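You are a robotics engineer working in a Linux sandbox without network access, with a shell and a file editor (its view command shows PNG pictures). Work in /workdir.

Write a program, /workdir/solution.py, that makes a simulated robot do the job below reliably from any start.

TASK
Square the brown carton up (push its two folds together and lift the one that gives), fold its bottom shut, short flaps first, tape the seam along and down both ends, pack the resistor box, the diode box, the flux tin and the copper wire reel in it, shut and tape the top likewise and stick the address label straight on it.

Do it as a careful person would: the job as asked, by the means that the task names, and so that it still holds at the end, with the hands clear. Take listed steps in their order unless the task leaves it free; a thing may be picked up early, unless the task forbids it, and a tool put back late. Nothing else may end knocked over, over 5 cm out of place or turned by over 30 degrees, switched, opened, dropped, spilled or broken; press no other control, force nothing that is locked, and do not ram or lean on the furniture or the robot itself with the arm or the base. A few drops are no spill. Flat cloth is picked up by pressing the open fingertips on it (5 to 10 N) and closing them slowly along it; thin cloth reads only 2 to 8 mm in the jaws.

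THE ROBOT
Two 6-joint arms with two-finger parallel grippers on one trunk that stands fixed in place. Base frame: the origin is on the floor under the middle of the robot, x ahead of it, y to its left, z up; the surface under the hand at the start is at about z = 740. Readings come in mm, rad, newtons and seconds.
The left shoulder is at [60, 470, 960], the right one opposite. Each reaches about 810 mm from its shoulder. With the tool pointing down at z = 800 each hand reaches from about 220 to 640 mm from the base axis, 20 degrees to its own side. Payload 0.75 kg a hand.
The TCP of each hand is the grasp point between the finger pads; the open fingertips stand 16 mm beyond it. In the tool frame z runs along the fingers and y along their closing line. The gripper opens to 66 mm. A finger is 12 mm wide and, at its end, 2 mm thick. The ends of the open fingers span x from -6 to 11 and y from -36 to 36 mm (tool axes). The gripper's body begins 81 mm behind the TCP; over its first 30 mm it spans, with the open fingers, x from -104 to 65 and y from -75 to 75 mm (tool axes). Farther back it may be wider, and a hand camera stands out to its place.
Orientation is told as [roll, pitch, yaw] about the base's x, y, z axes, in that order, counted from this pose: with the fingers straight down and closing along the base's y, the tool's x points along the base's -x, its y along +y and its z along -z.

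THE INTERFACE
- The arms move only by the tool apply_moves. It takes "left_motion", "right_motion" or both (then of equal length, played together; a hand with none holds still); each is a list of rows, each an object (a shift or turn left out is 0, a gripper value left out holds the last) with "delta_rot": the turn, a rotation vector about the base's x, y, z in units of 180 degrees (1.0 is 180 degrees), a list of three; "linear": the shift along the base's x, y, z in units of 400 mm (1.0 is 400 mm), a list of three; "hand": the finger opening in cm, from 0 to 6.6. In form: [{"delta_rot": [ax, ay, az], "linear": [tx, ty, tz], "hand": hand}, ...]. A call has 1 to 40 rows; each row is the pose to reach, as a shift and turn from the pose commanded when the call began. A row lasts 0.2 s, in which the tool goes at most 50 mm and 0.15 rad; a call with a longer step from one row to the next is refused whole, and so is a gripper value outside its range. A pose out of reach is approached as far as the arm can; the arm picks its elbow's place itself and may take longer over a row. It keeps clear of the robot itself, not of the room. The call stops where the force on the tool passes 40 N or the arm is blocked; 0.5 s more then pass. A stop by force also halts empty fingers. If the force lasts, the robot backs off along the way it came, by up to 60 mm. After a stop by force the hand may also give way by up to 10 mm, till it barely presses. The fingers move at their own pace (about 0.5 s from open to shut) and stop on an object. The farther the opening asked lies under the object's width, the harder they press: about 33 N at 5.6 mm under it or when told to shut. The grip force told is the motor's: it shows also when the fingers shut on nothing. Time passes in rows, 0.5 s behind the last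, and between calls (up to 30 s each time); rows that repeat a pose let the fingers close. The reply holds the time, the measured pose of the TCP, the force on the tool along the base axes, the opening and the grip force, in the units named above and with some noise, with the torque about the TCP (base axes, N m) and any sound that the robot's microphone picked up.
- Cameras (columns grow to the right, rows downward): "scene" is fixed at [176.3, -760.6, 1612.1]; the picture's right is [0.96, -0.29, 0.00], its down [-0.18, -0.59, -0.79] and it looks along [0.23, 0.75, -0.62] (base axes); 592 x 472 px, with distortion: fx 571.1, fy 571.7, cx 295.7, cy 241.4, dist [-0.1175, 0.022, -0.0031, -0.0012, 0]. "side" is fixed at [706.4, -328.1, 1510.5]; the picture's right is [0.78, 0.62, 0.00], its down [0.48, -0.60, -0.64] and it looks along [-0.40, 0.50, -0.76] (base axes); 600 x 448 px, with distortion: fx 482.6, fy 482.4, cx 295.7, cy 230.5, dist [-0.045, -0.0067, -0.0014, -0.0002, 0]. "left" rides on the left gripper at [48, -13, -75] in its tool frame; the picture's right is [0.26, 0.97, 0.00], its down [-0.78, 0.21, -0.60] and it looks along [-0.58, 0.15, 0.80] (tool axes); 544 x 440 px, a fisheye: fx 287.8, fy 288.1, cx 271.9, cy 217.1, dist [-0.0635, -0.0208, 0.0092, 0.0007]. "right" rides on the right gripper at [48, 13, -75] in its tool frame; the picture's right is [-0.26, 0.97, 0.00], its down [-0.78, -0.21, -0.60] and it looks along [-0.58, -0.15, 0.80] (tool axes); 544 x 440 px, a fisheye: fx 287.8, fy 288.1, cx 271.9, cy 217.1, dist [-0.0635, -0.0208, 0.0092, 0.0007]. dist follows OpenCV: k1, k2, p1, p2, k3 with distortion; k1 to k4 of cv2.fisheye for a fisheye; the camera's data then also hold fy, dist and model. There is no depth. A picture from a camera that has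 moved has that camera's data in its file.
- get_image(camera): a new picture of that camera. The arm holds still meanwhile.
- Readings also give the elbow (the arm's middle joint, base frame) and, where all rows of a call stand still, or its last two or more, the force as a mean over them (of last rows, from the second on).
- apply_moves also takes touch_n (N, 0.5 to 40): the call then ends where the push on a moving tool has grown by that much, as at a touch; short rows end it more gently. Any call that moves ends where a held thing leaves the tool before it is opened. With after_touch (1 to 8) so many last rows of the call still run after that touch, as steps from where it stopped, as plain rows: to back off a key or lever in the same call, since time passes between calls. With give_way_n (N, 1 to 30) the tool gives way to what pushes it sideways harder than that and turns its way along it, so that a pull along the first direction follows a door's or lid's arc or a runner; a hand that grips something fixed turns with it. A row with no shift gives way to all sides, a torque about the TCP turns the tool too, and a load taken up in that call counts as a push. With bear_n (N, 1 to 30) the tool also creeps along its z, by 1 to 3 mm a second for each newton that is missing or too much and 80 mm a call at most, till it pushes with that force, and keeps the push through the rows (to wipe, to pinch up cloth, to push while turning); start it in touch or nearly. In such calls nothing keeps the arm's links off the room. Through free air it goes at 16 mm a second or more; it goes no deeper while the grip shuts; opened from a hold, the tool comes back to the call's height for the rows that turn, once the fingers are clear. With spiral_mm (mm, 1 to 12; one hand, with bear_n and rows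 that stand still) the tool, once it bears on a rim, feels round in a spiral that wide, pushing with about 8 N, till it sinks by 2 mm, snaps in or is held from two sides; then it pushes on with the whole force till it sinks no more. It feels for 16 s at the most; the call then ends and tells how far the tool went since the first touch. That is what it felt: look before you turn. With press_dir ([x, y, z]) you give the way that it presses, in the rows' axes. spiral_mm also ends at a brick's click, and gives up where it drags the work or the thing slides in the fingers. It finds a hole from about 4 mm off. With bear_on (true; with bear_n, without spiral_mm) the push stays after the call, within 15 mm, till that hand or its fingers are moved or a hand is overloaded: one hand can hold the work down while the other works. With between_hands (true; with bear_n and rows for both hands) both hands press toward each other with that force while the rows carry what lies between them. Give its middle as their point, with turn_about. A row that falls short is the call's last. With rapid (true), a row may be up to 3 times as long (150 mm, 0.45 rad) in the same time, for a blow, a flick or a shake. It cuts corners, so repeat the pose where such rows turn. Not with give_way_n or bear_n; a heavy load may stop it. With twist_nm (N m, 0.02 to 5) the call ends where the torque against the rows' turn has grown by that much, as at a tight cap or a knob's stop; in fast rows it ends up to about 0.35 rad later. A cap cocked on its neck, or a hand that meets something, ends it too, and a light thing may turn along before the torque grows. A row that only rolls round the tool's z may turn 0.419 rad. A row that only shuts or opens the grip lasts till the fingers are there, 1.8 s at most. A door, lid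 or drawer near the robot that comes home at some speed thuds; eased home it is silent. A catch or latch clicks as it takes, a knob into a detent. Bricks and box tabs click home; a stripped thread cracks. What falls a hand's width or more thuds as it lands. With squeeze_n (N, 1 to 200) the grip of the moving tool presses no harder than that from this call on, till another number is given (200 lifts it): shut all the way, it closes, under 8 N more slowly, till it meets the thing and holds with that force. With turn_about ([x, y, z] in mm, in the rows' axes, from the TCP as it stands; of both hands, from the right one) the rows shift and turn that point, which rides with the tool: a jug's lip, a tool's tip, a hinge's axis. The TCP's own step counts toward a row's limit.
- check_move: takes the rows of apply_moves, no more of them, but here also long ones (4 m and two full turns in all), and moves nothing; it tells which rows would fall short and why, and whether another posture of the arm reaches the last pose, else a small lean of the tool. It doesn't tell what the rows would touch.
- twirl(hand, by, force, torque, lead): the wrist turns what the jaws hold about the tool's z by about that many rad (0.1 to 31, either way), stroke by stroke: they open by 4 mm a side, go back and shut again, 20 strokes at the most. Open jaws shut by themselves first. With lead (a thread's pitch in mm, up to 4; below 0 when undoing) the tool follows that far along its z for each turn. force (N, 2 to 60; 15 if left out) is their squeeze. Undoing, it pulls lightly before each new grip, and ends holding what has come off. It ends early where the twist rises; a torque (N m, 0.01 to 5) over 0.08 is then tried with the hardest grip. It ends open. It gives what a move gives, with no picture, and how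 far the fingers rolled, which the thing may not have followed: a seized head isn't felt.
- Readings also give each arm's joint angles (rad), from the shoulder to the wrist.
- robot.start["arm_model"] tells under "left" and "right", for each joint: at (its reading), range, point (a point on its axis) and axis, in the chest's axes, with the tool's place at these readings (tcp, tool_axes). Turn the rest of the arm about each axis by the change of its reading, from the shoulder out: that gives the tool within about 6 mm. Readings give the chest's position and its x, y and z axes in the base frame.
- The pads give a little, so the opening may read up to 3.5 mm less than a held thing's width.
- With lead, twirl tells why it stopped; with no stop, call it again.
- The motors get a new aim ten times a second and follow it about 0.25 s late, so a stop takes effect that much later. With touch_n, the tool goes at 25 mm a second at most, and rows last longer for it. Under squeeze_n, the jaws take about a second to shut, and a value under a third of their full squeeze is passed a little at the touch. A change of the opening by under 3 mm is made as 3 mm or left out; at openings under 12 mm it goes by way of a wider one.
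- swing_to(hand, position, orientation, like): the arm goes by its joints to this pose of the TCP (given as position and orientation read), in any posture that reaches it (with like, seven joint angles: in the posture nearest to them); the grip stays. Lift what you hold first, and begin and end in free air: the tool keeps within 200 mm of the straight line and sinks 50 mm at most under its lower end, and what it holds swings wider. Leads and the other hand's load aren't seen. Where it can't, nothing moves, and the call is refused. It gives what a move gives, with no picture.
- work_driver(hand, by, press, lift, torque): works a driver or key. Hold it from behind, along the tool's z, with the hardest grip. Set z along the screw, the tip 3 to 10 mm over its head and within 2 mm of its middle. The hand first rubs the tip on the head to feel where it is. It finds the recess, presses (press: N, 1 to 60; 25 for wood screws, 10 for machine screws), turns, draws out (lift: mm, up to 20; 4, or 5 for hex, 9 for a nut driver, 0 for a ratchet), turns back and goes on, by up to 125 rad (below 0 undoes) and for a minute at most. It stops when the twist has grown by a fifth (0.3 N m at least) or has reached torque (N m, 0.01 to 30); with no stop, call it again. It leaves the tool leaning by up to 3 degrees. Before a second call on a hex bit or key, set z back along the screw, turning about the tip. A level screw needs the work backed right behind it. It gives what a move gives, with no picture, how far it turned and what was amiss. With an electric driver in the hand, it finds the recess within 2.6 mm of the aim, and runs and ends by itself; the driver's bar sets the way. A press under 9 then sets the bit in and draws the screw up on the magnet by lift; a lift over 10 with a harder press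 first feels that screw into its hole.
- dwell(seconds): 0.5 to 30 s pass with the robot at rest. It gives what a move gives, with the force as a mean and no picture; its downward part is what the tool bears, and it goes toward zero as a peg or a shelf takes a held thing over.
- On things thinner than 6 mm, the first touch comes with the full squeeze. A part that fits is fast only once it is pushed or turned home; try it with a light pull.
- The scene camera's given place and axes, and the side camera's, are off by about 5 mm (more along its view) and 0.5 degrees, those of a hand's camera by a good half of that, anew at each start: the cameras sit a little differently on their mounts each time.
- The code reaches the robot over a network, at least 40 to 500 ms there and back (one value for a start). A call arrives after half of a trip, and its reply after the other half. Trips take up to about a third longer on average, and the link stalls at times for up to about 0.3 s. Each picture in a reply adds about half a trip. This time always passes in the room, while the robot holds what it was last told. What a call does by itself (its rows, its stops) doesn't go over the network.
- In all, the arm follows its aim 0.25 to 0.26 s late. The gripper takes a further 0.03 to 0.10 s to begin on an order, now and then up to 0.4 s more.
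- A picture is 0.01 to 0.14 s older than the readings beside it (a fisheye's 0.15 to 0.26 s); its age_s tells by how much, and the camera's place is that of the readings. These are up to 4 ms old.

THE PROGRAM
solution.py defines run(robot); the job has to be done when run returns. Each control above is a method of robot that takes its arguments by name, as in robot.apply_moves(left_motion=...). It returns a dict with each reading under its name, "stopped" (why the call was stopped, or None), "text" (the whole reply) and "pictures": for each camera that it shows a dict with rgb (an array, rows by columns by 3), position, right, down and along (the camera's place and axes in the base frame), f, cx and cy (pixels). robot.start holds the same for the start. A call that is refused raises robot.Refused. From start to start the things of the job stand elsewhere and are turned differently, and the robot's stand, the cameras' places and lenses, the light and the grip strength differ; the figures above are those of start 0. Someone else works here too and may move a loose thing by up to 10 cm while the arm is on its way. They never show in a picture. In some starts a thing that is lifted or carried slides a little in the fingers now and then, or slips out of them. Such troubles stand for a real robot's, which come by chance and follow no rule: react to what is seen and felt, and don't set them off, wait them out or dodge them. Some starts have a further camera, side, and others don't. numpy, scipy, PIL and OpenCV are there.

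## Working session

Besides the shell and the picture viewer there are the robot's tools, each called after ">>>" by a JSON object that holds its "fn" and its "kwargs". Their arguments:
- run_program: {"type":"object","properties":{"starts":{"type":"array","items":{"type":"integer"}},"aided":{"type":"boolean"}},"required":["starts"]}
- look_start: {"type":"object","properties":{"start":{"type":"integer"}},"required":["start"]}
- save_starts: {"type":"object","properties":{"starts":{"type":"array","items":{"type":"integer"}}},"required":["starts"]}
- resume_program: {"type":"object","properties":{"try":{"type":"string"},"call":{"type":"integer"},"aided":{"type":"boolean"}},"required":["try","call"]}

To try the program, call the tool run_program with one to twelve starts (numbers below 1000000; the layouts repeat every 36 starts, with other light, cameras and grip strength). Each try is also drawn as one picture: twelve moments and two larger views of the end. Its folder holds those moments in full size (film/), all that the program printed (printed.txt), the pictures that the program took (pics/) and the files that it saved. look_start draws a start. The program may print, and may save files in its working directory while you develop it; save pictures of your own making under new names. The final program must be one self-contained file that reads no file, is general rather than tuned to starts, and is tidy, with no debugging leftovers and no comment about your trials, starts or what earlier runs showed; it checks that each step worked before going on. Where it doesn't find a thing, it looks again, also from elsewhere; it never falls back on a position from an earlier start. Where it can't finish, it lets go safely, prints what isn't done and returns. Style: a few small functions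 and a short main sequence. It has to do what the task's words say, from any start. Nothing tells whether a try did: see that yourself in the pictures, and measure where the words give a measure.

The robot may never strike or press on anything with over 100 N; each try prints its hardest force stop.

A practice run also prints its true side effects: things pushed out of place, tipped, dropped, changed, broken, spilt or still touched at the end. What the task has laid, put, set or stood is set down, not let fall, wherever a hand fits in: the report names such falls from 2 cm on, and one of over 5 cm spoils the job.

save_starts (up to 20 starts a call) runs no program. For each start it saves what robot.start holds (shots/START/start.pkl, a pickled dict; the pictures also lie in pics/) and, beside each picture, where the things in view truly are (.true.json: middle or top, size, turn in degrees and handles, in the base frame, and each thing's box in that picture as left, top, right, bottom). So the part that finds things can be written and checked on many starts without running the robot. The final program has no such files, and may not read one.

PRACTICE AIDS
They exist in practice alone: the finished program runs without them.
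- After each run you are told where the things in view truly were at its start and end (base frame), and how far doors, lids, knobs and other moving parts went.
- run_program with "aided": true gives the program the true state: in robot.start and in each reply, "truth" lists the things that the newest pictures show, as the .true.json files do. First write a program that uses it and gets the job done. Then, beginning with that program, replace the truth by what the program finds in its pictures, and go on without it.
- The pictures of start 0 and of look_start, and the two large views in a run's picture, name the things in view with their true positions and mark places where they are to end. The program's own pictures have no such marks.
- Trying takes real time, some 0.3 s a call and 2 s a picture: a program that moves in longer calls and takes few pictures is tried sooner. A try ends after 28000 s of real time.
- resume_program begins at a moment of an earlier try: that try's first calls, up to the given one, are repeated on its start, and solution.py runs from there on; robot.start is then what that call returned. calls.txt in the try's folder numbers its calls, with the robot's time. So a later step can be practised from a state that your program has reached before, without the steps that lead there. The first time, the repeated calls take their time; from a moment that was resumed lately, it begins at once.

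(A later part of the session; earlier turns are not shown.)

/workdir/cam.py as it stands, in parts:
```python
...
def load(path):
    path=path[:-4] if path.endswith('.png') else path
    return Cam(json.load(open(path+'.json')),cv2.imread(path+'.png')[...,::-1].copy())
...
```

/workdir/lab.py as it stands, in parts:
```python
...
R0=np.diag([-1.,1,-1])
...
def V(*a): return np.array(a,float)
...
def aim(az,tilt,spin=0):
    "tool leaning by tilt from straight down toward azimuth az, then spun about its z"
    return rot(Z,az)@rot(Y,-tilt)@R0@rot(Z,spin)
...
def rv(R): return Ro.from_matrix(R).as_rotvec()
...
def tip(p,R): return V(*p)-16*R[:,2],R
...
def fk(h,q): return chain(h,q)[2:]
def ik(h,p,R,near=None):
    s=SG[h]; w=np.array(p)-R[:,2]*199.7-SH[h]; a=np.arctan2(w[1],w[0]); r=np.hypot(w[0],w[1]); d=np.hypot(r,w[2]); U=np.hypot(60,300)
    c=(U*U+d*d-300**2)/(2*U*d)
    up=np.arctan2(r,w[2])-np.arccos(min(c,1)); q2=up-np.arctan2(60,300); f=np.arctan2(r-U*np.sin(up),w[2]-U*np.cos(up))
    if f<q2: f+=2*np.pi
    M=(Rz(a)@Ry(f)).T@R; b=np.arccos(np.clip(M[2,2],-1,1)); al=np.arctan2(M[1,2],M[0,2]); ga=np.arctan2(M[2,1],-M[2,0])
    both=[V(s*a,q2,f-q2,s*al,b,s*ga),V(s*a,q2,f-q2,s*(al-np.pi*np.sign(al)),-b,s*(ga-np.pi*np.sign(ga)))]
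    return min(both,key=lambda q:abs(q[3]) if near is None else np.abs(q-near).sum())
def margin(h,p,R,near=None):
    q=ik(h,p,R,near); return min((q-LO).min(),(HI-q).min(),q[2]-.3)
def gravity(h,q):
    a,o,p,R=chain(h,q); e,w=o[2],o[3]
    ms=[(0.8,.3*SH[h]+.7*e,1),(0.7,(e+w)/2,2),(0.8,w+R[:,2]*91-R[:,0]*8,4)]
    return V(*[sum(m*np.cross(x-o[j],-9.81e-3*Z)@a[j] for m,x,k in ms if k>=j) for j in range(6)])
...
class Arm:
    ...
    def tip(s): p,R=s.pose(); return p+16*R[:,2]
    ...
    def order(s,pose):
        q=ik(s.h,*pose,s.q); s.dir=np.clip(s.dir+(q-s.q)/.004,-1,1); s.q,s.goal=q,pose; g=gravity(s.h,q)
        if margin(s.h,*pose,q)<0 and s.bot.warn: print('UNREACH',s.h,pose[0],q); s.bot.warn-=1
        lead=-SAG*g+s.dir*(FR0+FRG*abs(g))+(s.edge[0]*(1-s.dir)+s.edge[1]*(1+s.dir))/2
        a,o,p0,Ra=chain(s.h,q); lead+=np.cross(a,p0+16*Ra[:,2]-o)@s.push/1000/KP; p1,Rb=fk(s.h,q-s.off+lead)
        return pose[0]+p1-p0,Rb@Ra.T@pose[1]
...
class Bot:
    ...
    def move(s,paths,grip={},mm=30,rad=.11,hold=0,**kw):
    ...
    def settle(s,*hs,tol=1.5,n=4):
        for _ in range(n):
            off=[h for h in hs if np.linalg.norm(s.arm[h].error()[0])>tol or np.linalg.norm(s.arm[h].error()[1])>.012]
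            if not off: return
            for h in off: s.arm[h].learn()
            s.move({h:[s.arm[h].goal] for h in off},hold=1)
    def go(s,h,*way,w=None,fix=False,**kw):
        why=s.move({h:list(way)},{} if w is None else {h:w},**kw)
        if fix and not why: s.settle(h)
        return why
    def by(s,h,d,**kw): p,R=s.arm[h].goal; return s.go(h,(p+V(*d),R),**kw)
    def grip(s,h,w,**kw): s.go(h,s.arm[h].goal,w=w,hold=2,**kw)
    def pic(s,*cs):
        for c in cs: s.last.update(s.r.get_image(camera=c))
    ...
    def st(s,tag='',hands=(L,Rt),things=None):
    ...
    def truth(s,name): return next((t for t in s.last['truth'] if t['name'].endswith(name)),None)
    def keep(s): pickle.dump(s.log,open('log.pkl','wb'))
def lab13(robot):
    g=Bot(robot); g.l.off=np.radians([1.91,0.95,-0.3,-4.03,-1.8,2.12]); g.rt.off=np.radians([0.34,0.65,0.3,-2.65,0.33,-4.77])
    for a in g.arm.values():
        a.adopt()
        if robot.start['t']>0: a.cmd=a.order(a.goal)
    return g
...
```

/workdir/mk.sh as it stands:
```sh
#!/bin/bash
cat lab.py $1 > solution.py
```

>>> {"fn": "run_program", "kwargs": {"starts": [13], "aided": true}}

```text
start 13: the program ran to its end; ended at 61 s after 38 calls; force stops 1, the hardest at 41 N; side effects: none; picture: runs/018_start13/film.png
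truly, at the start (base frame, mm): resistor box middle [296.0, 14.0, 755.0], turned 74.0 degrees; brown carton inside top [395.0, 345.0, 818.0], turned -90.0 degrees; diode box middle [450.0, 29.0, 754.0], turned 63.0 degrees; flux tin middle [406.0, -80.0, 753.0], turned -90.0 degrees; copper wire reel middle [320.0, -96.0, 756.0], turned -90.0 degrees; address label middle [545.0, -25.0, 815.0], turned -90.0 degrees; brown carton left bottom flap middle [355.0, 380.0, 748.0], turned to 0.0 degrees (shut 90.0, open 0.0); brown carton front bottom flap middle [351.0, 345.0, 742.0], turned to 0.0 degrees (shut 90.0, open 0.0); brown carton left wall middle [440.0, 380.0, 748.0], turned to 2.0 degrees (shut 90.0, open 0.0); brown carton back bottom flap middle [351.0, 195.0, 751.0], turned to 0.0 degrees (shut 90.0, open 0.0); brown carton right bottom flap middle [355.0, 160.0, 744.0], turned to -0.0 degrees (shut 90.0, open 0.0); red tape gun middle [443.0, 550.0, 769.0], turned 0.0 degrees; brown carton left top flap middle [525.0, 380.0, 748.0], turned to 0.0 degrees (shut 90.0, open 0.0); black banana plug middle [329.0, -191.0, 746.0], turned 90.0 degrees; brown carton front top flap middle [529.0, 345.0, 742.0], turned to 0.0 degrees (shut 90.0, open 0.0); brown carton back wall middle [440.0, 195.0, 751.0], turned to 178.0 degrees (shut 90.0, open 0.0)
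truly, at the end (base frame, mm): brown carton middle [446.0, 311.0, 847.0], turned -89.0 degrees; resistor box middle [291.0, -1.0, 755.0], turned 68.0 degrees; diode box middle [455.0, -6.0, 754.0], turned 70.0 degrees; flux tin middle [406.0, -80.0, 753.0], turned -90.0 degrees; copper wire reel middle [320.0, -96.0, 756.0], turned -90.0 degrees; address label middle [545.0, -25.0, 815.0], turned -90.0 degrees; brown carton left wall middle [447.0, 269.0, 954.0], turned to 71.5 degrees (shut 90.0, open 0.0); brown carton left bottom flap middle [362.0, 268.0, 954.0], turned to 0.0 degrees (shut 90.0, open 0.0); brown carton left top flap middle [532.0, 270.0, 954.0], turned to -0.1 degrees (shut 90.0, open 0.0); blue banana plug middle [391.0, -188.0, 746.0], turned 90.0 degrees; black banana plug middle [329.0, -191.0, 746.0], turned 90.0 degrees; red banana plug middle [360.0, -226.0, 746.0], turned 90.0 degrees; brown carton front bottom flap middle [357.0, 310.0, 847.0], turned to 0.0 degrees (shut 90.0, open 0.0); green banana plug middle [298.0, -224.0, 746.0], turned 90.0 degrees; yellow banana plug middle [422.0, -222.0, 746.0], turned 90.0 degrees; brown carton front top flap middle [535.0, 312.0, 847.0], turned to -0.0 degrees (shut 90.0, open 0.0)
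truly, parts that move: brown carton left bottom flap turns from 90 (shut) to 0 (open) degrees: 0 at the start, 0 to 0 on the way, 0 at the end; brown carton front bottom flap turns from 90 (shut) to 0 (open) degrees: 0 at the start, 0 to 0 on the way, 0 at the end; brown carton left wall turns from 90 (shut) to 0 (open) degrees: 2 at the start, 2 to 135 on the way, 71.5 at the end; brown carton back bottom flap turns from 90 (shut) to 0 (open) degrees: 0 at the start, 0 to 0.3 on the way, 0.3 at the end; brown carton right bottom flap turns from 90 (shut) to 0 (open) degrees: -0 at the start, -0 to -0 on the way, 0 at the end; brown carton left top flap turns from 90 (shut) to 0 (open) degrees: 0 at the start, -0.1 to 0 on the way, -0.1 at the end; brown carton front top flap turns from 90 (shut) to 0 (open) degrees: 0 at the start, 0 to 0 on the way, -0 at the end; brown carton back wall turns from 90 (shut) to 0 (open) degrees: 178 at the start, 45 to 178 on the way, 89.4 at the end
e-1,0,0 F-6,-21,3 w0 | lw2@442,379,814 rw2@442,165,761
(80, 12) t23 |l 441,431,828 e-1,-3,-4 F-2,17,0 w44 |r 442,86,742 e-2,-1,1 F-4,-23,4 w0 | lw2@442,379,816 rw2@442,166,762
(80, 16) t24 |l 442,431,830 e-1,-3,-5 F1,22,1 w45 |r 442,87,743 e-2,-2,1 F-5,-31,4 w0 | lw2@442,379,817 rw2@443,166,762
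(80, 19) t25 |l 442,426,831 e-2,3,-7 F0,20,4 w44 |r 440,90,743 e0,-4,0 F-4,-30,1 w0 | lw24@443,373,835 rw24@442,171,743
arc35 t27 |l 444,403,873 e-4,-10,-7 F-3,14,5 w42 |r 440,89,742 e0,-3,1 F-2,-6,3 w0 | lw37@443,348,876 rw37@442,170,743
arc50 t29 |l 446,361,919 e-6,-7,-13 F-2,11,8 w42 |r 440,88,742 e0,-3,1 F-2,-8,4 w0 | lw53@445,305,921 rw53@443,170,743
arc65 t31 |l 445,304,952 e-5,1,-18 F-3,6,9 w41 |r 440,88,742 e0,-3,1 F-3,-8,5 w0 | lw71@445,248,954 rw71@443,171,744
arc75 t33 |l 446,272,961 e-5,-2,-16 F-8,13,17 w41 |r 440,88,742 e0,-3,1 F-3,-9,4 w0 | lw80@445,216,963 rw80@443,171,744
STOP stopped in row 2 (left hand): the force on the tool passed its limit at 41 N (the readings are from after the stop); the commanded pose is now the measured one
press t34 |l 446,273,961 e0,0,0 F0,2,5 w40 |r 440,88,742 e0,-2,1 F-3,-6,6 w0 | lw79@445,217,963 rw79@444,171,744
away t37 |l 446,274,961 e0,0,0 F-1,1,0 w40 |r 360,-72,852 e-10,-3,-9 F4,4,-2 w0 | lw53@446,221,950
arc90 t40 |l 444,217,960 e-4,0,-12 F-8,5,8 w40 |r 360,-73,852 e-10,-2,-9 F3,4,-2 w0 | lw76@446,163,960
arc105 t42 |l 444,158,966 e-3,5,-25 F-10,7,16 w39 |r 360,-73,852 e-10,-2,-9 F2,2,-2 w0 | lw92@446,104,966
arc120 t44 |l 441,107,928 e-1,6,-7 F-4,1,3 w40 |r 359,-74,853 e-9,-1,-9 F4,3,-3 w0 | bt1 lw124@446,53,927
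arc130 t45 |l 442,83,902 e-2,1,-2 F-6,6,-1 w40 |r 359,-74,853 e-9,-1,-10 F2,3,-1 w0 | bt1 lw135@447,29,902
back115 t48 |l 441,123,939 e-1,4,-5 F7,-4,1 w40 |r 359,-74,853 e-9,-1,-10 F2,3,-2 w0 | [carton 446,210,849 y89.0 t126] lw120@445,69,932
back100 t50 |l 442,178,955 e-2,2,-5 F6,-4,0 w40 |r 359,-74,853 e-9,-1,-10 F2,3,-2 w0 | [carton 446,239,850 y88.0 t110] lw109@445,125,954
back90 t52 |l 442,214,964 e-1,3,-10 F6,-3,4 w40 |r 359,-74,853 e-9,-1,-10 F2,2,-2 w0 | [carton 445,256,853 y85.0 t100] lw100@444,160,963
back80 t53 |l 442,251,967 e-2,2,-16 F6,-2,9 w40 |r 359,-74,853 e-9,-1,-10 F2,2,-3 w0 | [carton 445,275,854 y31.0 t91] lw90@444,197,966
free t55 |l 440,273,1005 e0,0,-4 F-1,0,-4 w40 |r 359,-74,854 e-9,-1,-10 F3,2,-2 w0 | [carton 446,309,848 y-89.0 t73] lw72@447,265,956
5s t60 |l 441,273,1008 e-1,0,-7 F2,0,-2 w40 |r 359,-74,854 e-9,0,-11 F1,1,-2 w0 | [carton 446,311,847 y-89.0 t72] lw71@447,269,954
```

```bash
cd /workdir
cat > e7.py <<'E'
XM=385
def cage(y,z,t,w=40,s=1): 
    "s=1: hand comes from the left; (y,z) is the rear fingertip"
    R=aim(-90*s,t,-90*s); c=V(0,s*np.cos(np.radians(t)),-np.sin(np.radians(t)))
    return tip(V(XM,y,z)-c*w/2,R)
def LP(y,z,t): return tip(V(XM,y,z),aim(-90,t,-90))
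def slide(g):
    R=aim(0,0)
    g.go(L,tip((440,280,800),R),w=66); g.go(L,tip((440,280,765),R),fix=True); g.l.push=V(0,0,-10)
    g.go(L,tip((440,280,748),R),mm=5,hold=1); g.st('press',(L,))
    g.go(L,tip((XM,280,748),R),mm=8,hold=1); g.st('slid',(L,)); g.l.push=V(0,0,0); g.by(L,(0,0,60))
def square(g,over=160):
    global XM
    XM,y,_=g.truth('left wall')['centre']; y+=75; yr=y-370; T=25
    RC=lambda y,z:cage(y,z,T,40,-1)
    print(ik(Rt,*RC(yr,743)))
    g.move({L:[LP(y+15,800,19)],Rt:[RC(yr-15,800)]},{L:0,Rt:40}); g.settle(L,Rt)
    g.move({L:[LP(y+13,755,19)],Rt:[RC(yr-13,760)]}); g.settle(L,Rt)
    g.l.push=V(0,0,-2); g.rt.push=V(0,0,-1)
    g.move({L:[LP(y+13,738,19)],Rt:[RC(yr-13,743)]},hold=1); g.st('down')
    g.move({L:[LP(y+1,738,19)],Rt:[RC(yr-2,743)]},mm=5,hold=1); g.st('in')
    def pose(h,th,P,tl=19):
        t=np.radians(th); D=np.sqrt(220**2+150**2+2*220*150*np.cos(t)); d=V(0,-np.sqrt(D*D-h*h),h)/D
        g.l.push=P*d*V(1,1,0)+V(0,0,-2); g.rt.push=-P*d*V(1,1,.5)
        return {L:[LP(yr+1-D*d[1],738,tl)],Rt:[RC(yr-2,743+h)]}
    for a in [(0,2,4),(35,2,4),(70,2,6),(70,2,10),(70,2,13),(70,2,16),(70,2,19),(70,2,22)]:
        g.move(pose(*a),mm=8,hold=1); g.st(str(a))
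        if g.truth('left wall')['now']>20: break
    for a in [(100,47,3),(120,62,3,22),(130,75,3,36),(133,86,3,45)]:
        g.move(pose(*a),mm=8,hold=1); g.st(str(a))
    g.rt.push=V(0,2,-5); g.go(Rt,RC(yr+6,872),hold=1); g.st('hold')
    g.l.push=V(0,0,0); g.by(L,(0,30,30)); g.st('left off'); g.go(L,LP(yr+300,930,20),LP(yr+150,930,20),LP(yr+150,905,20),fix=True); g.st('over')
    g.l.push=V(0,2,-5); g.go(L,LP(yr+150,890,20),mm=5,hold=1); g.st('on')
    g.rt.push=V(0,0,0); g.by(Rt,(0,-20,30)); g.by(Rt,(-60,-100,60)); g.st('right off')
def run(robot):
    g=lab13(robot); g.pic('side'); slide(g); square(g); g.pic('side')
E
./mk.sh e7.py
```

```text
(no output)
```

>>> {"fn": "run_program", "kwargs": {"starts": [13], "aided": true}}

```text
start 13: the program ran to its end; ended at 62 s after 45 calls; force stops 0; side effects: none; picture: runs/019_start13/film.png
truly, at the start (base frame, mm): resistor box middle [296.0, 14.0, 755.0], turned 74.0 degrees; brown carton inside top [395.0, 345.0, 818.0], turned -90.0 degrees; diode box middle [450.0, 29.0, 754.0], turned 63.0 degrees; flux tin middle [406.0, -80.0, 753.0], turned -90.0 degrees; copper wire reel middle [320.0, -96.0, 756.0], turned -90.0 degrees; address label middle [545.0, -25.0, 815.0], turned -90.0 degrees; brown carton left bottom flap middle [355.0, 380.0, 748.0], turned to 0.0 degrees (shut 90.0, open 0.0); brown carton front bottom flap middle [351.0, 345.0, 742.0], turned to 0.0 degrees (shut 90.0, open 0.0); brown carton left wall middle [440.0, 380.0, 748.0], turned to 2.0 degrees (shut 90.0, open 0.0); brown carton back bottom flap middle [351.0, 195.0, 751.0], turned to 0.0 degrees (shut 90.0, open 0.0); brown carton right bottom flap middle [355.0, 160.0, 744.0], turned to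 -0.0 degrees (shut 90.0, open 0.0); red tape gun middle [443.0, 550.0, 769.0], turned 0.0 degrees; brown carton left top flap middle [525.0, 380.0, 748.0], turned to 0.0 degrees (shut 90.0, open 0.0); black banana plug middle [329.0, -191.0, 746.0], turned 90.0 degrees; brown carton front top flap middle [529.0, 345.0, 742.0], turned to 0.0 degrees (shut 90.0, open 0.0); brown carton back wall middle [440.0, 195.0, 751.0], turned to 178.0 degrees (shut 90.0, open 0.0)
truly, at the end (base frame, mm): resistor box middle [296.0, 14.0, 755.0], turned 74.0 degrees; brown carton inside top [327.0, 230.0, 839.0], turned -94.0 degrees; diode box middle [450.0, 29.0, 754.0], turned 63.0 degrees; flux tin middle [406.0, -80.0, 753.0], turned -90.0 degrees; copper wire reel middle [320.0, -96.0, 756.0], turned -90.0 degrees; address label middle [545.0, -25.0, 815.0], turned -90.0 degrees; brown carton left wall middle [386.0, 256.0, 776.0], turned to 2.0 degrees (shut 90.0, open 0.0); brown carton left top flap middle [469.0, 252.0, 791.0], turned to -0.1 degrees (shut 90.0, open 0.0); brown carton front top flap middle [472.0, 216.0, 789.0], turned to 0.3 degrees (shut 90.0, open 0.0); brown carton left bottom flap middle [303.0, 260.0, 761.0], turned to -0.9 degrees (shut 90.0, open 0.0); brown carton front bottom flap middle [298.0, 225.0, 757.0], turned to 1.3 degrees (shut 90.0, open 0.0); brown carton back wall middle [373.0, 72.0, 794.0], turned to 178.0 degrees (shut 90.0, open 0.0); brown carton back top flap middle [460.0, 68.0, 811.0], turned to -1.6 degrees (shut 90.0, open 0.0); brown carton back bottom flap middle [286.0, 77.0, 778.0], turned to -0.4 degrees (shut 90.0, open 0.0); brown carton right wall middle [372.0, 36.0, 790.0], turned to 2.0 degrees (shut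 90.0, open 0.0); brown carton right top flap middle [455.0, 33.0, 807.0], turned to 1.9 degrees (shut 90.0, open 0.0)
truly, parts that move: brown carton left bottom flap turns from 90 (shut) to 0 (open) degrees: 0 at the start, -0.9 to 0 on the way, -0.9 at the end; brown carton front bottom flap turns from 90 (shut) to 0 (open) degrees: 0 at the start, 0 to 1.3 on the way, 1.3 at the end; brown carton left wall turns from 90 (shut) to 0 (open) degrees: 2 at the start, 2 to 2.1 on the way, 2 at the end; brown carton back bottom flap turns from 90 (shut) to 0 (open) degrees: 0 at the start, -0.4 to 0 on the way, -0.4 at the end; brown carton right bottom flap turns from 90 (shut) to 0 (open) degrees: -0 at the start, -0 to -0 on the way, -0 at the end; brown carton left top flap turns from 90 (shut) to 0 (open) degrees: 0 at the start, -0.6 to 0 on the way, -0.1 at the end; brown carton front top flap turns from 90 (shut) to 0 (open) degrees: 0 at the start, 0 to 1 on the way, 0.3 at the end; brown carton back wall turns from 90 (shut) to 0 (open) degrees: 178 at the start, 177.9 to 178 on the way, 178 at the end
t12 |l 386,282,748 e-1,-2,0 F7,-2,0 w66 | lw2@397,378,748 rw2@391,158,744
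[0.96 1.14 0.7  0.3  0.95 0.82]
down t27 |l 397,466,736 e1,0,2 F1,0,2 w0 |r 394,85,751 e3,3,0 F-1,0,1 w40 | lw2@397,378,748 rw2@391,158,744
in t28 |l 396,455,736 e1,-1,2 F3,1,-1 w0 |r 393,92,748 e4,7,4 F-7,-10,1 w40 | lw2@397,378,748 rw2@391,158,744
(0, 2, 4) t29 |l 395,452,735 e2,2,3 F5,2,1 w0 |r 389,97,750 e8,2,1 F-6,-11,1 w40 | lw2@397,377,748 rw2@391,156,744
(35, 2, 4) t31 |l 395,452,735 e2,0,3 F3,5,0 w0 |r 399,103,814 e-1,-3,-28 F0,-3,-4 w40 | lw2@398,379,761 rw2@398,161,795
(70, 2, 6) t33 |l 394,445,736 e3,2,2 F3,4,-3 w0 |r 396,104,851 e2,-4,-30 F1,-3,-2 w41 | lw2@397,374,769 rw2@395,161,825
(70, 2, 10) t34 |l 393,438,736 e4,9,2 F1,2,-3 w0 |r 389,111,856 e9,-11,-34 F4,3,0 w40 | lw2@396,368,772 rw2@393,158,838
(70, 2, 13) t35 |l 392,435,736 e5,12,2 F2,3,-2 w0 |r 386,117,861 e11,-17,-39 F10,10,0 w40 | lw2@395,366,775 rw2@392,158,848
(70, 2, 16) t36 |l 391,431,736 e5,16,2 F3,2,-3 w0 |r 380,121,865 e17,-21,-43 F2,2,-1 w40 | lw2@393,363,777 rw2@389,157,856
(70, 2, 19) t38 |l 388,427,737 e8,20,1 F2,1,-5 w0 |r 376,126,866 e21,-25,-44 F5,5,-1 w40 | lw2@391,359,778 rw2@387,156,863
(70, 2, 22) t38 |l 386,423,737 e10,24,1 F2,3,-3 w0 |r 372,130,868 e25,-29,-45 F1,0,0 w40 | lw2@389,356,779 rw2@385,155,868
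(100, 47, 3) t41 |l 396,407,737 e1,2,1 F5,1,-4 w0 |r 391,104,883 e6,-5,-32 F5,6,-2 w41 | lw2@407,329,782 rw2@404,132,880
(120, 62, 3, 22) t43 |l 393,380,736 e4,0,2 F-1,2,4 w0 |r 393,102,899 e5,-2,-28 F0,-2,-2 w41 | lw2@406,317,785 rw2@406,126,894
(130, 75, 3, 36) t44 |l 391,347,736 e6,3,3 F-4,1,3 w0 |r 393,102,921 e4,-2,-39 F-5,-6,-4 w41 | lw2@404,291,792 rw2@408,113,921
(133, 86, 3, 45) t46 |l 392,323,736 e5,1,2 F-4,1,3 w0 |r 394,101,920 e4,-2,-36 F-2,-3,-1 w41 | lw2@406,271,795 rw2@410,100,934
hold t48 |l 394,327,735 e3,-2,3 F-5,7,4 w0 |r 404,97,904 e-7,10,-23 F3,-10,22 w43 | lw2@410,273,792 rw2@420,96,924
left off t49 |l 396,353,769 e1,2,0 F5,1,-4 w0 |r 401,105,900 e-3,3,-19 F4,1,12 w43 | lw2@408,282,791 rw2@416,104,920
over t56 |l 397,233,906 e0,0,-1 F-1,0,-2 w0 |r 399,106,898 e-2,2,-18 F2,0,10 w44 | ft1 lw2@408,284,791 rw2@415,105,919
on t58 |l 396,236,885 e1,-2,5 F1,-1,2 w0 |r 399,106,898 e-2,2,-17 F0,-1,11 w44 | ft1 lw2@407,284,791 rw2@415,105,919
STOP stopped in row 3 (right hand): the held thing left the tool; the commanded pose is now the measured one
right off t62 |l 396,236,884 e1,-3,6 F-2,0,0 w0 |r 327,-21,1000 e5,2,-16 F4,8,2 w40 | bt-1 fb1 lw2@386,256,776 rt1 rw2@372,36,790
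```

```bash
cd /workdir
cat > e8.py <<'E'
def run(robot):
    g=lab13(robot); rng=np.random.default_rng(1)
    # free-air excitation of both arms, feed-forward on, no learning
    for i in range(26):
        P={}
        for h in (L,Rt):
            while 1:
                if h==L: p=V(rng.uniform(280,520),rng.uniform(280,470),rng.uniform(860,1100)); R=aim(rng.uniform(-100,0),rng.uniform(0,70),rng.uniform(-90,20))
                else: p=V(rng.uniform(280,480),rng.uniform(-100,130),rng.uniform(860,980)); R=aim(rng.uniform(40,100),rng.uniform(10,70),rng.uniform(-20,90))
                if margin(h,*tip(p,R))>.1 and abs(ik(h,*tip(p,R))[4])>.35 and abs(ik(h,*tip(p,R))[3])<1.4: break
            P[h]=[tip(p,R)]
        g.move(P,hold=1,mm=40,rad=.13)
        for d in rng.permutation([V(0,0,25),V(0,0,-25),V(20,0,0),V(0,-20,0)])[:3]:
            g.move({h:[(g.arm[h].goal[0]+d,g.arm[h].goal[1])] for h in P},hold=1,mm=10)
    g.keep()
E
./mk.sh e8.py; cat an7.py
```

```text
from lab import *
import sys
log=pickle.load(open(sys.argv[1],'rb'))
for cmd,r in log[int(sys.argv[2]):]:
    o=''
    for h in (L,Rt):
        q=np.delete(r[h+'_joint angles'],2); qc=ik(h,*cmd[h],q); a,oo,p,R=chain(h,q)
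        tau=np.cross(a,p-oo)@r[h+'_ft_force']/1000+a@r[h+'_wrist_torque']
        o+=' | '+' '.join('%4d:%5.1f'%((qc-q)[j]*1000,-tau[j]) for j in range(5))
    print(o)
```

>>> {"fn": "run_program", "kwargs": {"starts": [13,1], "aided": true}}

```text
start 13: the program ran to its end; ended at 168 s after 104 calls; force stops 0; side effects: none; picture: runs/020_start13/film.png
truly, at the start (base frame, mm): resistor box middle [296.0, 14.0, 755.0], turned 74.0 degrees; brown carton inside top [395.0, 345.0, 818.0], turned -90.0 degrees; diode box middle [450.0, 29.0, 754.0], turned 63.0 degrees; flux tin middle [406.0, -80.0, 753.0], turned -90.0 degrees; copper wire reel middle [320.0, -96.0, 756.0], turned -90.0 degrees; address label middle [545.0, -25.0, 815.0], turned -90.0 degrees; brown carton left bottom flap middle [355.0, 380.0, 748.0], turned to 0.0 degrees (shut 90.0, open 0.0); brown carton front bottom flap middle [351.0, 345.0, 742.0], turned to 0.0 degrees (shut 90.0, open 0.0); brown carton left wall middle [440.0, 380.0, 748.0], turned to 2.0 degrees (shut 90.0, open 0.0); brown carton back bottom flap middle [351.0, 195.0, 751.0], turned to 0.0 degrees (shut 90.0, open 0.0); brown carton right bottom flap middle [355.0, 160.0, 744.0], turned to -0.0 degrees (shut 90.0, open 0.0); red tape gun middle [443.0, 550.0, 769.0], turned 0.0 degrees; brown carton left top flap middle [525.0, 380.0, 748.0], turned to 0.0 degrees (shut 90.0, open 0.0); black banana plug middle [329.0, -191.0, 746.0], turned 90.0 degrees; brown carton front top flap middle [529.0, 345.0, 742.0], turned to 0.0 degrees (shut 90.0, open 0.0); brown carton back wall middle [440.0, 195.0, 751.0], turned to 178.0 degrees (shut 90.0, open 0.0)
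truly, at the end (base frame, mm): resistor box middle [296.0, 14.0, 755.0], turned 74.0 degrees; brown carton inside top [395.0, 345.0, 818.0], turned -90.0 degrees; diode box middle [450.0, 29.0, 754.0], turned 63.0 degrees; flux tin middle [406.0, -80.0, 753.0], turned -90.0 degrees; copper wire reel middle [320.0, -96.0, 756.0], turned -90.0 degrees; address label middle [545.0, -25.0, 815.0], turned -90.0 degrees; brown carton back wall middle [440.0, 195.0, 751.0], turned to 178.0 degrees (shut 90.0, open 0.0); brown carton left wall middle [440.0, 380.0, 748.0], turned to 2.0 degrees (shut 90.0, open 0.0); brown carton front top flap middle [529.0, 345.0, 742.0], turned to 0.0 degrees (shut 90.0, open 0.0); brown carton back top flap middle [529.0, 195.0, 751.0], turned to 0.0 degrees (shut 90.0, open 0.0); brown carton right wall middle [440.0, 160.0, 744.0], turned to 2.0 degrees (shut 90.0, open 0.0); brown carton front bottom flap middle [351.0, 345.0, 742.0], turned to 0.0 degrees (shut 90.0, open 0.0); brown carton back bottom flap middle [351.0, 195.0, 751.0], turned to 0.0 degrees (shut 90.0, open 0.0); brown carton left top flap middle [525.0, 380.0, 748.0], turned to 0.0 degrees (shut 90.0, open 0.0); brown carton right top flap middle [525.0, 160.0, 744.0], turned to -0.0 degrees (shut 90.0, open 0.0); brown carton left bottom flap middle [355.0, 380.0, 748.0], turned to 0.0 degrees (shut 90.0, open 0.0)
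truly, parts that move: brown carton left bottom flap turns from 90 (shut) to 0 (open) degrees: 0 at the start, 0 to 0 on the way, 0 at the end; brown carton front bottom flap turns from 90 (shut) to 0 (open) degrees: 0 at the start, 0 to 0 on the way, 0 at the end; brown carton left wall turns from 90 (shut) to 0 (open) degrees: 2 at the start, 2 to 2 on the way, 2 at the end; brown carton back bottom flap turns from 90 (shut) to 0 (open) degrees: 0 at the start, 0 to 0 on the way, 0 at the end; brown carton right bottom flap turns from 90 (shut) to 0 (open) degrees: -0 at the start, -0 to -0 on the way, -0 at the end; brown carton left top flap turns from 90 (shut) to 0 (open) degrees: 0 at the start, 0 to 0 on the way, 0 at the end; brown carton front top flap turns from 90 (shut) to 0 (open) degrees: 0 at the start, 0 to 0 on the way, 0 at the end; brown carton back wall turns from 90 (shut) to 0 (open) degrees: 178 at the start, 178 to 178 on the way, 178 at the end
UNREACH left [ 455.38  325.93 1066.18] [ 0.14 -0.24  2.09 -2.27 -0.63  3.11]
UNREACH left [374.   282.86 938.86] [ 0.5   0.03  1.96 -3.07 -1.04  2.96]
UNREACH left [384.   282.86 938.86] [ 0.49  0.05  1.93 -3.07 -1.05  2.94]
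UNREACH left [394.   282.86 938.86] [ 0.48  0.08  1.89 -3.07 -1.06  2.93]
UNREACH left [394.   282.86 930.53] [ 0.48  0.09  1.91 -3.07 -1.03  2.93]
UNREACH left [394.   282.86 922.2 ] [ 0.48  0.1   1.92 -3.06 -1.01  2.92]
UNREACH left [394.   282.86 913.86] [ 0.48  0.12  1.94 -3.06 -0.98  2.92]
UNREACH left [394.   272.86 913.86] [ 0.5   0.13  1.92 -3.07 -0.98  2.95]
UNREACH left [394.   262.86 913.86] [ 0.52  0.15  1.9  -3.07 -0.99  2.97]
UNREACH left [381.68 271.28 932.  ] [ 0.52  0.07  1.93 -3.08 -1.02  3.1 ]

start 1: the program ran to its end; ended at 190 s after 104 calls; force stops 0; side effects: none; picture: runs/020_start1/film.png
truly, at the start (base frame, mm): resistor box middle [595.0, 183.0, 755.0], turned -86.0 degrees; brown carton inside top [376.0, 333.0, 818.0], turned -88.0 degrees; diode box middle [393.0, -93.0, 754.0], turned -174.0 degrees; flux tin middle [307.0, 23.0, 753.0], turned -7.0 degrees; copper wire reel middle [471.0, 22.0, 756.0], turned -63.0 degrees; address label middle [575.0, -29.0, 815.0], turned -92.0 degrees; brown carton left bottom flap middle [335.0, 367.0, 748.0], turned to 0.0 degrees (shut 90.0, open 0.0); brown carton front bottom flap middle [332.0, 332.0, 742.0], turned to 0.0 degrees (shut 90.0, open 0.0); brown carton left wall middle [420.0, 370.0, 748.0], turned to 2.0 degrees (shut 90.0, open 0.0); wiring chart middle [687.0, -390.0, 894.0], turned -90.0 degrees; brown carton left top flap middle [505.0, 372.0, 748.0], turned to 0.0 degrees (shut 90.0, open 0.0); brown carton front top flap middle [510.0, 337.0, 742.0], turned to 0.0 degrees (shut 90.0, open 0.0); brown carton back bottom flap middle [336.0, 182.0, 751.0], turned to 0.0 degrees (shut 90.0, open 0.0); brown carton back wall middle [425.0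, 185.0, 751.0], turned to 178.0 degrees (shut 90.0, open 0.0); red tape gun middle [498.0, 543.0, 769.0], turned -2.0 degrees; brown carton right bottom flap middle [341.0, 147.0, 744.0], turned to -0.0 degrees (shut 90.0, open 0.0)
truly, at the end (base frame, mm): resistor box middle [595.0, 183.0, 755.0], turned -86.0 degrees; brown carton inside top [376.0, 333.0, 818.0], turned -88.0 degrees; diode box middle [393.0, -93.0, 754.0], turned -174.0 degrees; flux tin middle [307.0, 23.0, 753.0], turned -7.0 degrees; copper wire reel middle [471.0, 22.0, 756.0], turned -63.0 degrees; address label middle [575.0, -29.0, 815.0], turned -92.0 degrees; brown carton back wall middle [425.0, 185.0, 751.0], turned to 178.0 degrees (shut 90.0, open 0.0); brown carton back top flap middle [514.0, 187.0, 751.0], turned to 0.0 degrees (shut 90.0, open 0.0); brown carton front top flap middle [510.0, 337.0, 742.0], turned to 0.0 degrees (shut 90.0, open 0.0); brown carton left wall middle [420.0, 370.0, 748.0], turned to 2.0 degrees (shut 90.0, open 0.0); brown carton right wall middle [426.0, 149.0, 744.0], turned to 2.0 degrees (shut 90.0, open 0.0); brown carton left top flap middle [505.0, 372.0, 748.0], turned to 0.0 degrees (shut 90.0, open 0.0); brown carton right top flap middle [511.0, 152.0, 744.0], turned to -0.0 degrees (shut 90.0, open 0.0); brown carton back bottom flap middle [336.0, 182.0, 751.0], turned to 0.0 degrees (shut 90.0, open 0.0); brown carton front bottom flap middle [332.0, 332.0, 742.0], turned to 0.0 degrees (shut 90.0, open 0.0); brown carton left bottom flap middle [335.0, 367.0, 748.0], turned to 0.0 degrees (shut 90.0, open 0.0)
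truly, parts that move: brown carton left bottom flap turns from 90 (shut) to 0 (open) degrees: 0 at the start, 0 to 0 on the way, 0 at the end; brown carton front bottom flap turns from 90 (shut) to 0 (open) degrees: 0 at the start, 0 to 0 on the way, 0 at the end; brown carton left wall turns from 90 (shut) to 0 (open) degrees: 2 at the start, 2 to 2 on the way, 2 at the end; brown carton left top flap turns from 90 (shut) to 0 (open) degrees: 0 at the start, 0 to 0 on the way, 0 at the end; brown carton front top flap turns from 90 (shut) to 0 (open) degrees: 0 at the start, 0 to 0 on the way, 0 at the end; brown carton back bottom flap turns from 90 (shut) to 0 (open) degrees: 0 at the start, 0 to 0 on the way, 0 at the end; brown carton back wall turns from 90 (shut) to 0 (open) degrees: 178 at the start, 178 to 178 on the way, 178 at the end; brown carton right bottom flap turns from 90 (shut) to 0 (open) degrees: -0 at the start, -0 to -0 on the way, -0 at the end
UNREACH left [ 455.38  325.93 1066.18] [ 0.14 -0.24  2.09 -2.27 -0.63  3.11]
UNREACH left [374.   282.86 938.86] [ 0.5   0.03  1.96 -3.07 -1.04  2.96]
UNREACH left [384.   282.86 938.86] [ 0.49  0.05  1.93 -3.07 -1.05  2.94]
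UNREACH left [394.   282.86 938.86] [ 0.48  0.08  1.89 -3.07 -1.06  2.93]
UNREACH left [394.   282.86 930.53] [ 0.48  0.09  1.91 -3.07 -1.03  2.93]
UNREACH left [394.   282.86 922.2 ] [ 0.48  0.1   1.92 -3.06 -1.01  2.92]
UNREACH left [394.   282.86 913.86] [ 0.48  0.12  1.94 -3.06 -0.98  2.92]
UNREACH left [394.   272.86 913.86] [ 0.5   0.13  1.92 -3.07 -0.98  2.95]
UNREACH left [394.   262.86 913.86] [ 0.52  0.15  1.9  -3.07 -0.99  2.97]
UNREACH left [381.68 271.28 932.  ] [ 0.52  0.07  1.93 -3.08 -1.02  3.1 ]
```

```bash
cd /workdir; cat > an8.py <<'E'
from lab import *
for s in (13,1):
    log=pickle.load(open(f'runs/020_start{s}/log.pkl','rb'))
    for h in (L,Rt):
        Q=np.array([np.delete(r[h+'_joint angles'],2) for c,r in log]); QC=np.array([ik(h,*c[h],q) for (c,r),q in zip(log,Q)])
        # reading pose vs fk(q) mismatch
        QR=np.array([ik(h,V(*r[h+'_position']),Ro.from_euler('xyz',r[h+'_orientation']).as_matrix()@R0,q) for (c,r),q in zip(log,Q)])
        G=np.array([gravity(h,q) for q in Q]); dq=np.diff(Q,axis=0,prepend=Q[:1]); E=QC-QR
        print(s,h,'read-fk',(QR-Q).std(0).round(4))
        for j in range(6):
            m=(abs(dq[:,j])>.01)&(abs(Q[:,4])>.25); sg=np.sign(dq[m,j]); g=G[m,j]
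            A=np.c_[-g,sg,sg*abs(g),np.ones(m.sum())]; 
            if j in(0,5): A=A[:,[1,3]]
            x=np.linalg.lstsq(A,E[m,j],rcond=None)[0]; r=E[m,j]-A@x
            print('  j%d n%d'%(j+1,m.sum()),(x*1000).round(2),'rms %.1f max %.1f'%(r.std()*1000,abs(r).max()*1000),'g',g.min().round(1),g.max().round(1))
E
python3 an8.py
```

```text
13 left read-fk [0. 0. 0. 0. 0. 0.]
  j1 n58 [  50.61 -583.83] rms 229.3 max 535.8 g 0.0 0.0
  j2 n78 [ 226.2  -140.19   31.22  757.86] rms 303.4 max 690.1 g 3.3 8.8
  j3 n82 [ 833.6  -124.95    8.17 2574.36] rms 479.8 max 1223.5 g 1.6 3.3
  j4 n64 [1377.18  -98.08  115.85  380.15] rms 1060.0 max 2492.2 g -0.2 0.5
  j5 n86 [  -24.39   605.62  -965.61 -1383.1 ] rms 804.8 max 1798.6 g -0.6 0.3
  j6 n85 [ -141.43 -1455.85] rms 1097.9 max 1885.9 g 0.0 0.0
13 right read-fk [0.   0.   0.01 0.   0.   0.  ]
  j1 n56 [ 23.45 411.25] rms 165.3 max 385.9 g 0.0 0.0
  j2 n92 [ 87.29 195.36 -23.02 496.7 ] rms 152.4 max 364.0 g 5.7 9.4
  j3 n92 [  527.93 -1179.04   348.38  1862.9 ] rms 354.7 max 990.3 g 2.4 3.7
  j4 n80 [ 3527.26   582.13  -998.31 -2104.25] rms 1045.1 max 3864.6 g -0.6 -0.3
  j5 n92 [-997.45  -50.6   258.07 -322.26] rms 401.1 max 1117.5 g -0.6 0.3
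  j6 n94 [ 114.59 1729.61] rms 861.7 max 2205.2 g 0.0 0.0
1 left read-fk [0. 0. 0. 0. 0. 0.]
  j1 n62 [  34.83 -614.25] rms 243.4 max 585.1 g 0.0 0.0
  j2 n77 [218.12 -96.47  20.79 702.62] rms 312.6 max 659.0 g 3.5 8.9
  j3 n81 [ 749.7  -149.98   23.13 2386.98] rms 505.2 max 1255.5 g 1.6 3.3
  j4 n70 [1621.68   64.41 -216.19  417.3 ] rms 1071.9 max 2642.9 g -0.1 0.6
  j5 n83 [ -435.82   461.19  -646.11 -1186.55] rms 800.5 max 1789.7 g -0.6 0.3
  j6 n84 [ -116.25 -1476.14] rms 1089.1 max 1877.8 g 0.0 0.0
1 right read-fk [0. 0. 0. 0. 0. 0.]
  j1 n57 [ 23.76 418.27] rms 168.2 max 397.4 g 0.0 0.0
  j2 n90 [ 96.97  84.28  -6.39 572.58] rms 167.3 max 455.7 g 5.7 9.3
  j3 n93 [  577.1  -1228.62   360.35  2005.64] rms 364.3 max 1054.8 g 2.3 3.7
  j4 n79 [ 2187.87   845.87 -1615.96 -1471.92] rms 1058.3 max 4064.9 g -0.6 -0.0
  j5 n91 [-980.63  -75.89  427.36 -322.32] rms 404.7 max 1120.4 g -0.6 0.3
  j6 n96 [ 111.82 1721.59] rms 850.9 max 2205.1 g 0.0 0.0
```

```bash
cd /workdir; python3 - <<'E'
from lab import *
log=pickle.load(open('runs/020_start13/log.pkl','rb'))
for c,r in log[:6]:
    print(c[L][0],r['left_position'],c[Rt][0],r['right_position'],r['stopped'])
E
grep -n "s.log.append" lab.py; cat runs/020_start13/printed.txt | sort | uniq -c | sort -rn | head -3
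```

```text
[390.94 464.38 912.12] [392.6, 462.4, 916.5] [342.29  81.75 928.09] [341.1, 79.6, 937.0] None
[392.43 444.17 913.35] [391.2, 444.1, 914.9] [342.96  62.51 952.45] [340.1, 61.8, 936.5] None
[414.57 445.36 916.25] [410.5, 444.9, 914.4] [363.71  63.74 932.79] [359.6, 60.8, 934.7] None
[414.21 444.42 949.01] [411.3, 444.7, 937.0] [362.83  62.58 983.75] [359.9, 59.9, 961.6] None
[446.98 357.81 987.66] [447.7, 358.0, 991.2] [394.56 -42.24 908.34] [393.5, -42.3, 918.5] None
[450.06 336.54 991.47] [448.3, 338.7, 989.0] [396.01 -61.31 925.87] [393.8, -61.3, 918.0] None
85:            s.log.append(({h:a.cmd for h,a in s.arm.items()},{k:v for k,v in s.last.items() if k not in('pictures','text','truth')}))
      1 UNREACH left [394.   282.86 938.86] [ 0.48  0.08  1.89 -3.07 -1.06  2.93]
      1 UNREACH left [394.   282.86 930.53] [ 0.48  0.09  1.91 -3.07 -1.03  2.93]
      1 UNREACH left [394.   282.86 922.2 ] [ 0.48  0.1   1.92 -3.06 -1.01  2.92]
```

```bash
cd /workdir; python3 - <<'E'
from lab import *
log=pickle.load(open('runs/020_start13/log.pkl','rb'))
for c,r in log[:3]+log[40:42]:
    q=np.delete(r['right_joint angles'],2); print(q,ik(Rt,*c[Rt],q),r['right_orientation'],Ro.from_matrix(c[Rt][1]@R0).as_euler('xyz'),np.linalg.det(c[Rt][1]))
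E
```

```text
[1.07 0.75 0.88 0.1  1.16 0.39] [1.07 0.77 0.86 0.08 1.16 0.41] [0.239, -0.286, 0.614] [ 0.22 -0.29  0.62] 1.000000000000001
[1.05 0.67 1.02 0.11 1.1  0.38] [1.06 0.64 1.02 0.09 1.09 0.39] [0.239, -0.286, 0.609] [ 0.24 -0.32  0.61] 1.0000000000000013
[1.02 0.71 0.95 0.11 1.12 0.35] [1.03 0.73 0.92 0.1  1.13 0.35] [0.237, -0.291, 0.609] [ 0.22 -0.3   0.61] 1.000000000000001
[ 0.42  0.65  1.22  0.89  0.9  -1.16] [0.75 0.61 0.99 0.21 1.16 1.03] [0.244, -0.834, 1.026] [ 0.44 -0.01 -0.33] 1.0000000000000029
[ 0.42  0.64  1.2   0.87  0.93 -1.12] [0.75 0.59 0.91 0.21 1.24 1.04] [0.267, -0.817, 1.016] [ 0.45 -0.02 -0.33] 1.0000000000000027
```

```bash
cd /workdir; python3 - <<'E'
from lab import *
log=pickle.load(open('runs/020_start13/log.pkl','rb'))
for i,(c,r) in enumerate(log[:44]):
    e=[np.linalg.norm(rv(c[h][1]@(Ro.from_euler('xyz',r[h+'_orientation']).as_matrix()@R0).T)) for h in(L,Rt)]
    if i>5 and max(e)>.1: print(i,np.round(e,2),np.delete(r['left_joint angles'],2),r['t'],list(r)); break
print(np.delete(log[i-1][1]['left_joint angles'],2),log[i-1][1]['t'])
E
grep -c STOP runs/020_start13/printed.txt; sed -n 78,92p lab.py | cut -c1-260
```

```text
8 [1.14 1.24] [ 0.32 -0.26  2.36 -1.55  0.06  1.77] 15.0 ['stopped', 't', 'left_position', 'left_orientation', 'left_ft_force', 'left_wrist_torque', 'left_gripper_width', 'left_finger_force', 'left_joint angles', 'left_elbow', 'right_position', 'right_orientation', 'right_ft_force', 'right_wrist_torque', 'right_gripper_width', 'right_finger_force', 'right_joint angles', 'right_elbow', 'chest position', 'chest axes', 'arm_model', "left joints allow a turn about the tool's z of", "right joints allow a turn about the tool's z of", 'left hand out of reach, approached as far as the arm can']
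[ 0.61 -0.11  2.42 -1.92  0.65  2.47] 13.4
0
        for h in paths: rows[h]=rows[h][1:]+rows[h][-1:]*hold
        for i in range(0,len(rows[h]),40):
            args={}; was={h:s.arm[h].cmd for h in paths}
            for h in paths:
                p0,Ra=was[h]; part=rows[h][i:i+40]; s.arm[h].cmd=part[-1]
                args[h+'_motion']=[dict(linear=list((p-p0)/400),delta_rot=list(rv(R@Ra.T)/np.pi),**({'hand':grip[h]/10} if h in grip else {})) for p,R in part]
            s.last.update(s.r.apply_moves(**args,**kw)); why=s.last['stopped'] or ' '.join(x for x in s.last['text'].split('chest axes')[1].split('\n')[1:] if not x.startswith('stops so far')).strip()
            s.log.append(({h:a.cmd for h,a in s.arm.items()},{k:v for k,v in s.last.items() if k not in('pictures','text','truth')}))
            if why:
                print('STOP',why)
                for h in paths:
                    a=s.arm[h]; a.cmd=a.reading(); a.adopt(); a.push=np.zeros(3)
                return why
    def settle(s,*hs,tol=1.5,n=4):
        for _ in range(n):
```

```bash
cd /workdir; python3 - <<'E'
s=open('lab.py').read()
a=s.index("s.last.update(s.r.apply_moves(**args,**kw))"); b=s.index("\n",a)
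s=s[:a]+"rep=s.r.apply_moves(**args,**kw); s.last.update(rep); why=rep['stopped'] or ' '.join(x for x in rep['text'].split('\\n') if 'out of reach' in x or 'short' in x)"+s[b:]
s=s.replace("        if margin(s.h,*pose,q)<0 and s.bot.warn:","        if (margin(s.h,*pose,q)<0 or abs(q[4])<.12) and s.bot.warn:")
s=s.replace("    def by(s,h,d","""    def swing(s,goals,grip={},**kw):
        "free-air travel, straight in joint space"
        q={h:(s.arm[h].q,ik(h,*goals[h],s.arm[h].q)) for h in goals}; n=int(max(abs(b-a).max() for a,b in q.values())/.12)+1
        return s.move({h:[fk(h,a+(b-a)*i/n) for i in range(1,n+1)] for h,(a,b) in q.items()},grip,mm=45,rad=.14,**kw)
    def by(s,h,d""")
open('lab.py','w').write(s)
E
sed -i 's/abs(ik(h,\*tip(p,R))\[4\])>.35/ik(h,*tip(p,R))[4]>.45/; s/g.move(P,hold=1,mm=40,rad=.13)/g.swing({h:P[h][0] for h in P},hold=1)/' e8.py
cat >> e8.py <<'E'
    r=robot.apply_moves(right_motion=[dict(linear=[.1*i,0,0]) for i in range(1,15)]); print(r['text'][-900:])
    r=robot.apply_moves(right_motion=[dict(linear=[0,0,0])]*2); print(r['right_position'],r['text'][-200:])
E
./mk.sh e8.py; sed -i 's/for s in (13,1)/import glob\nfor s in sorted(glob.glob("runs\/021*"))/; s/f.runs\/020_start{s}\/log.pkl./s+"\/log.pkl"/' an8.py
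```

```text
(no output)
```

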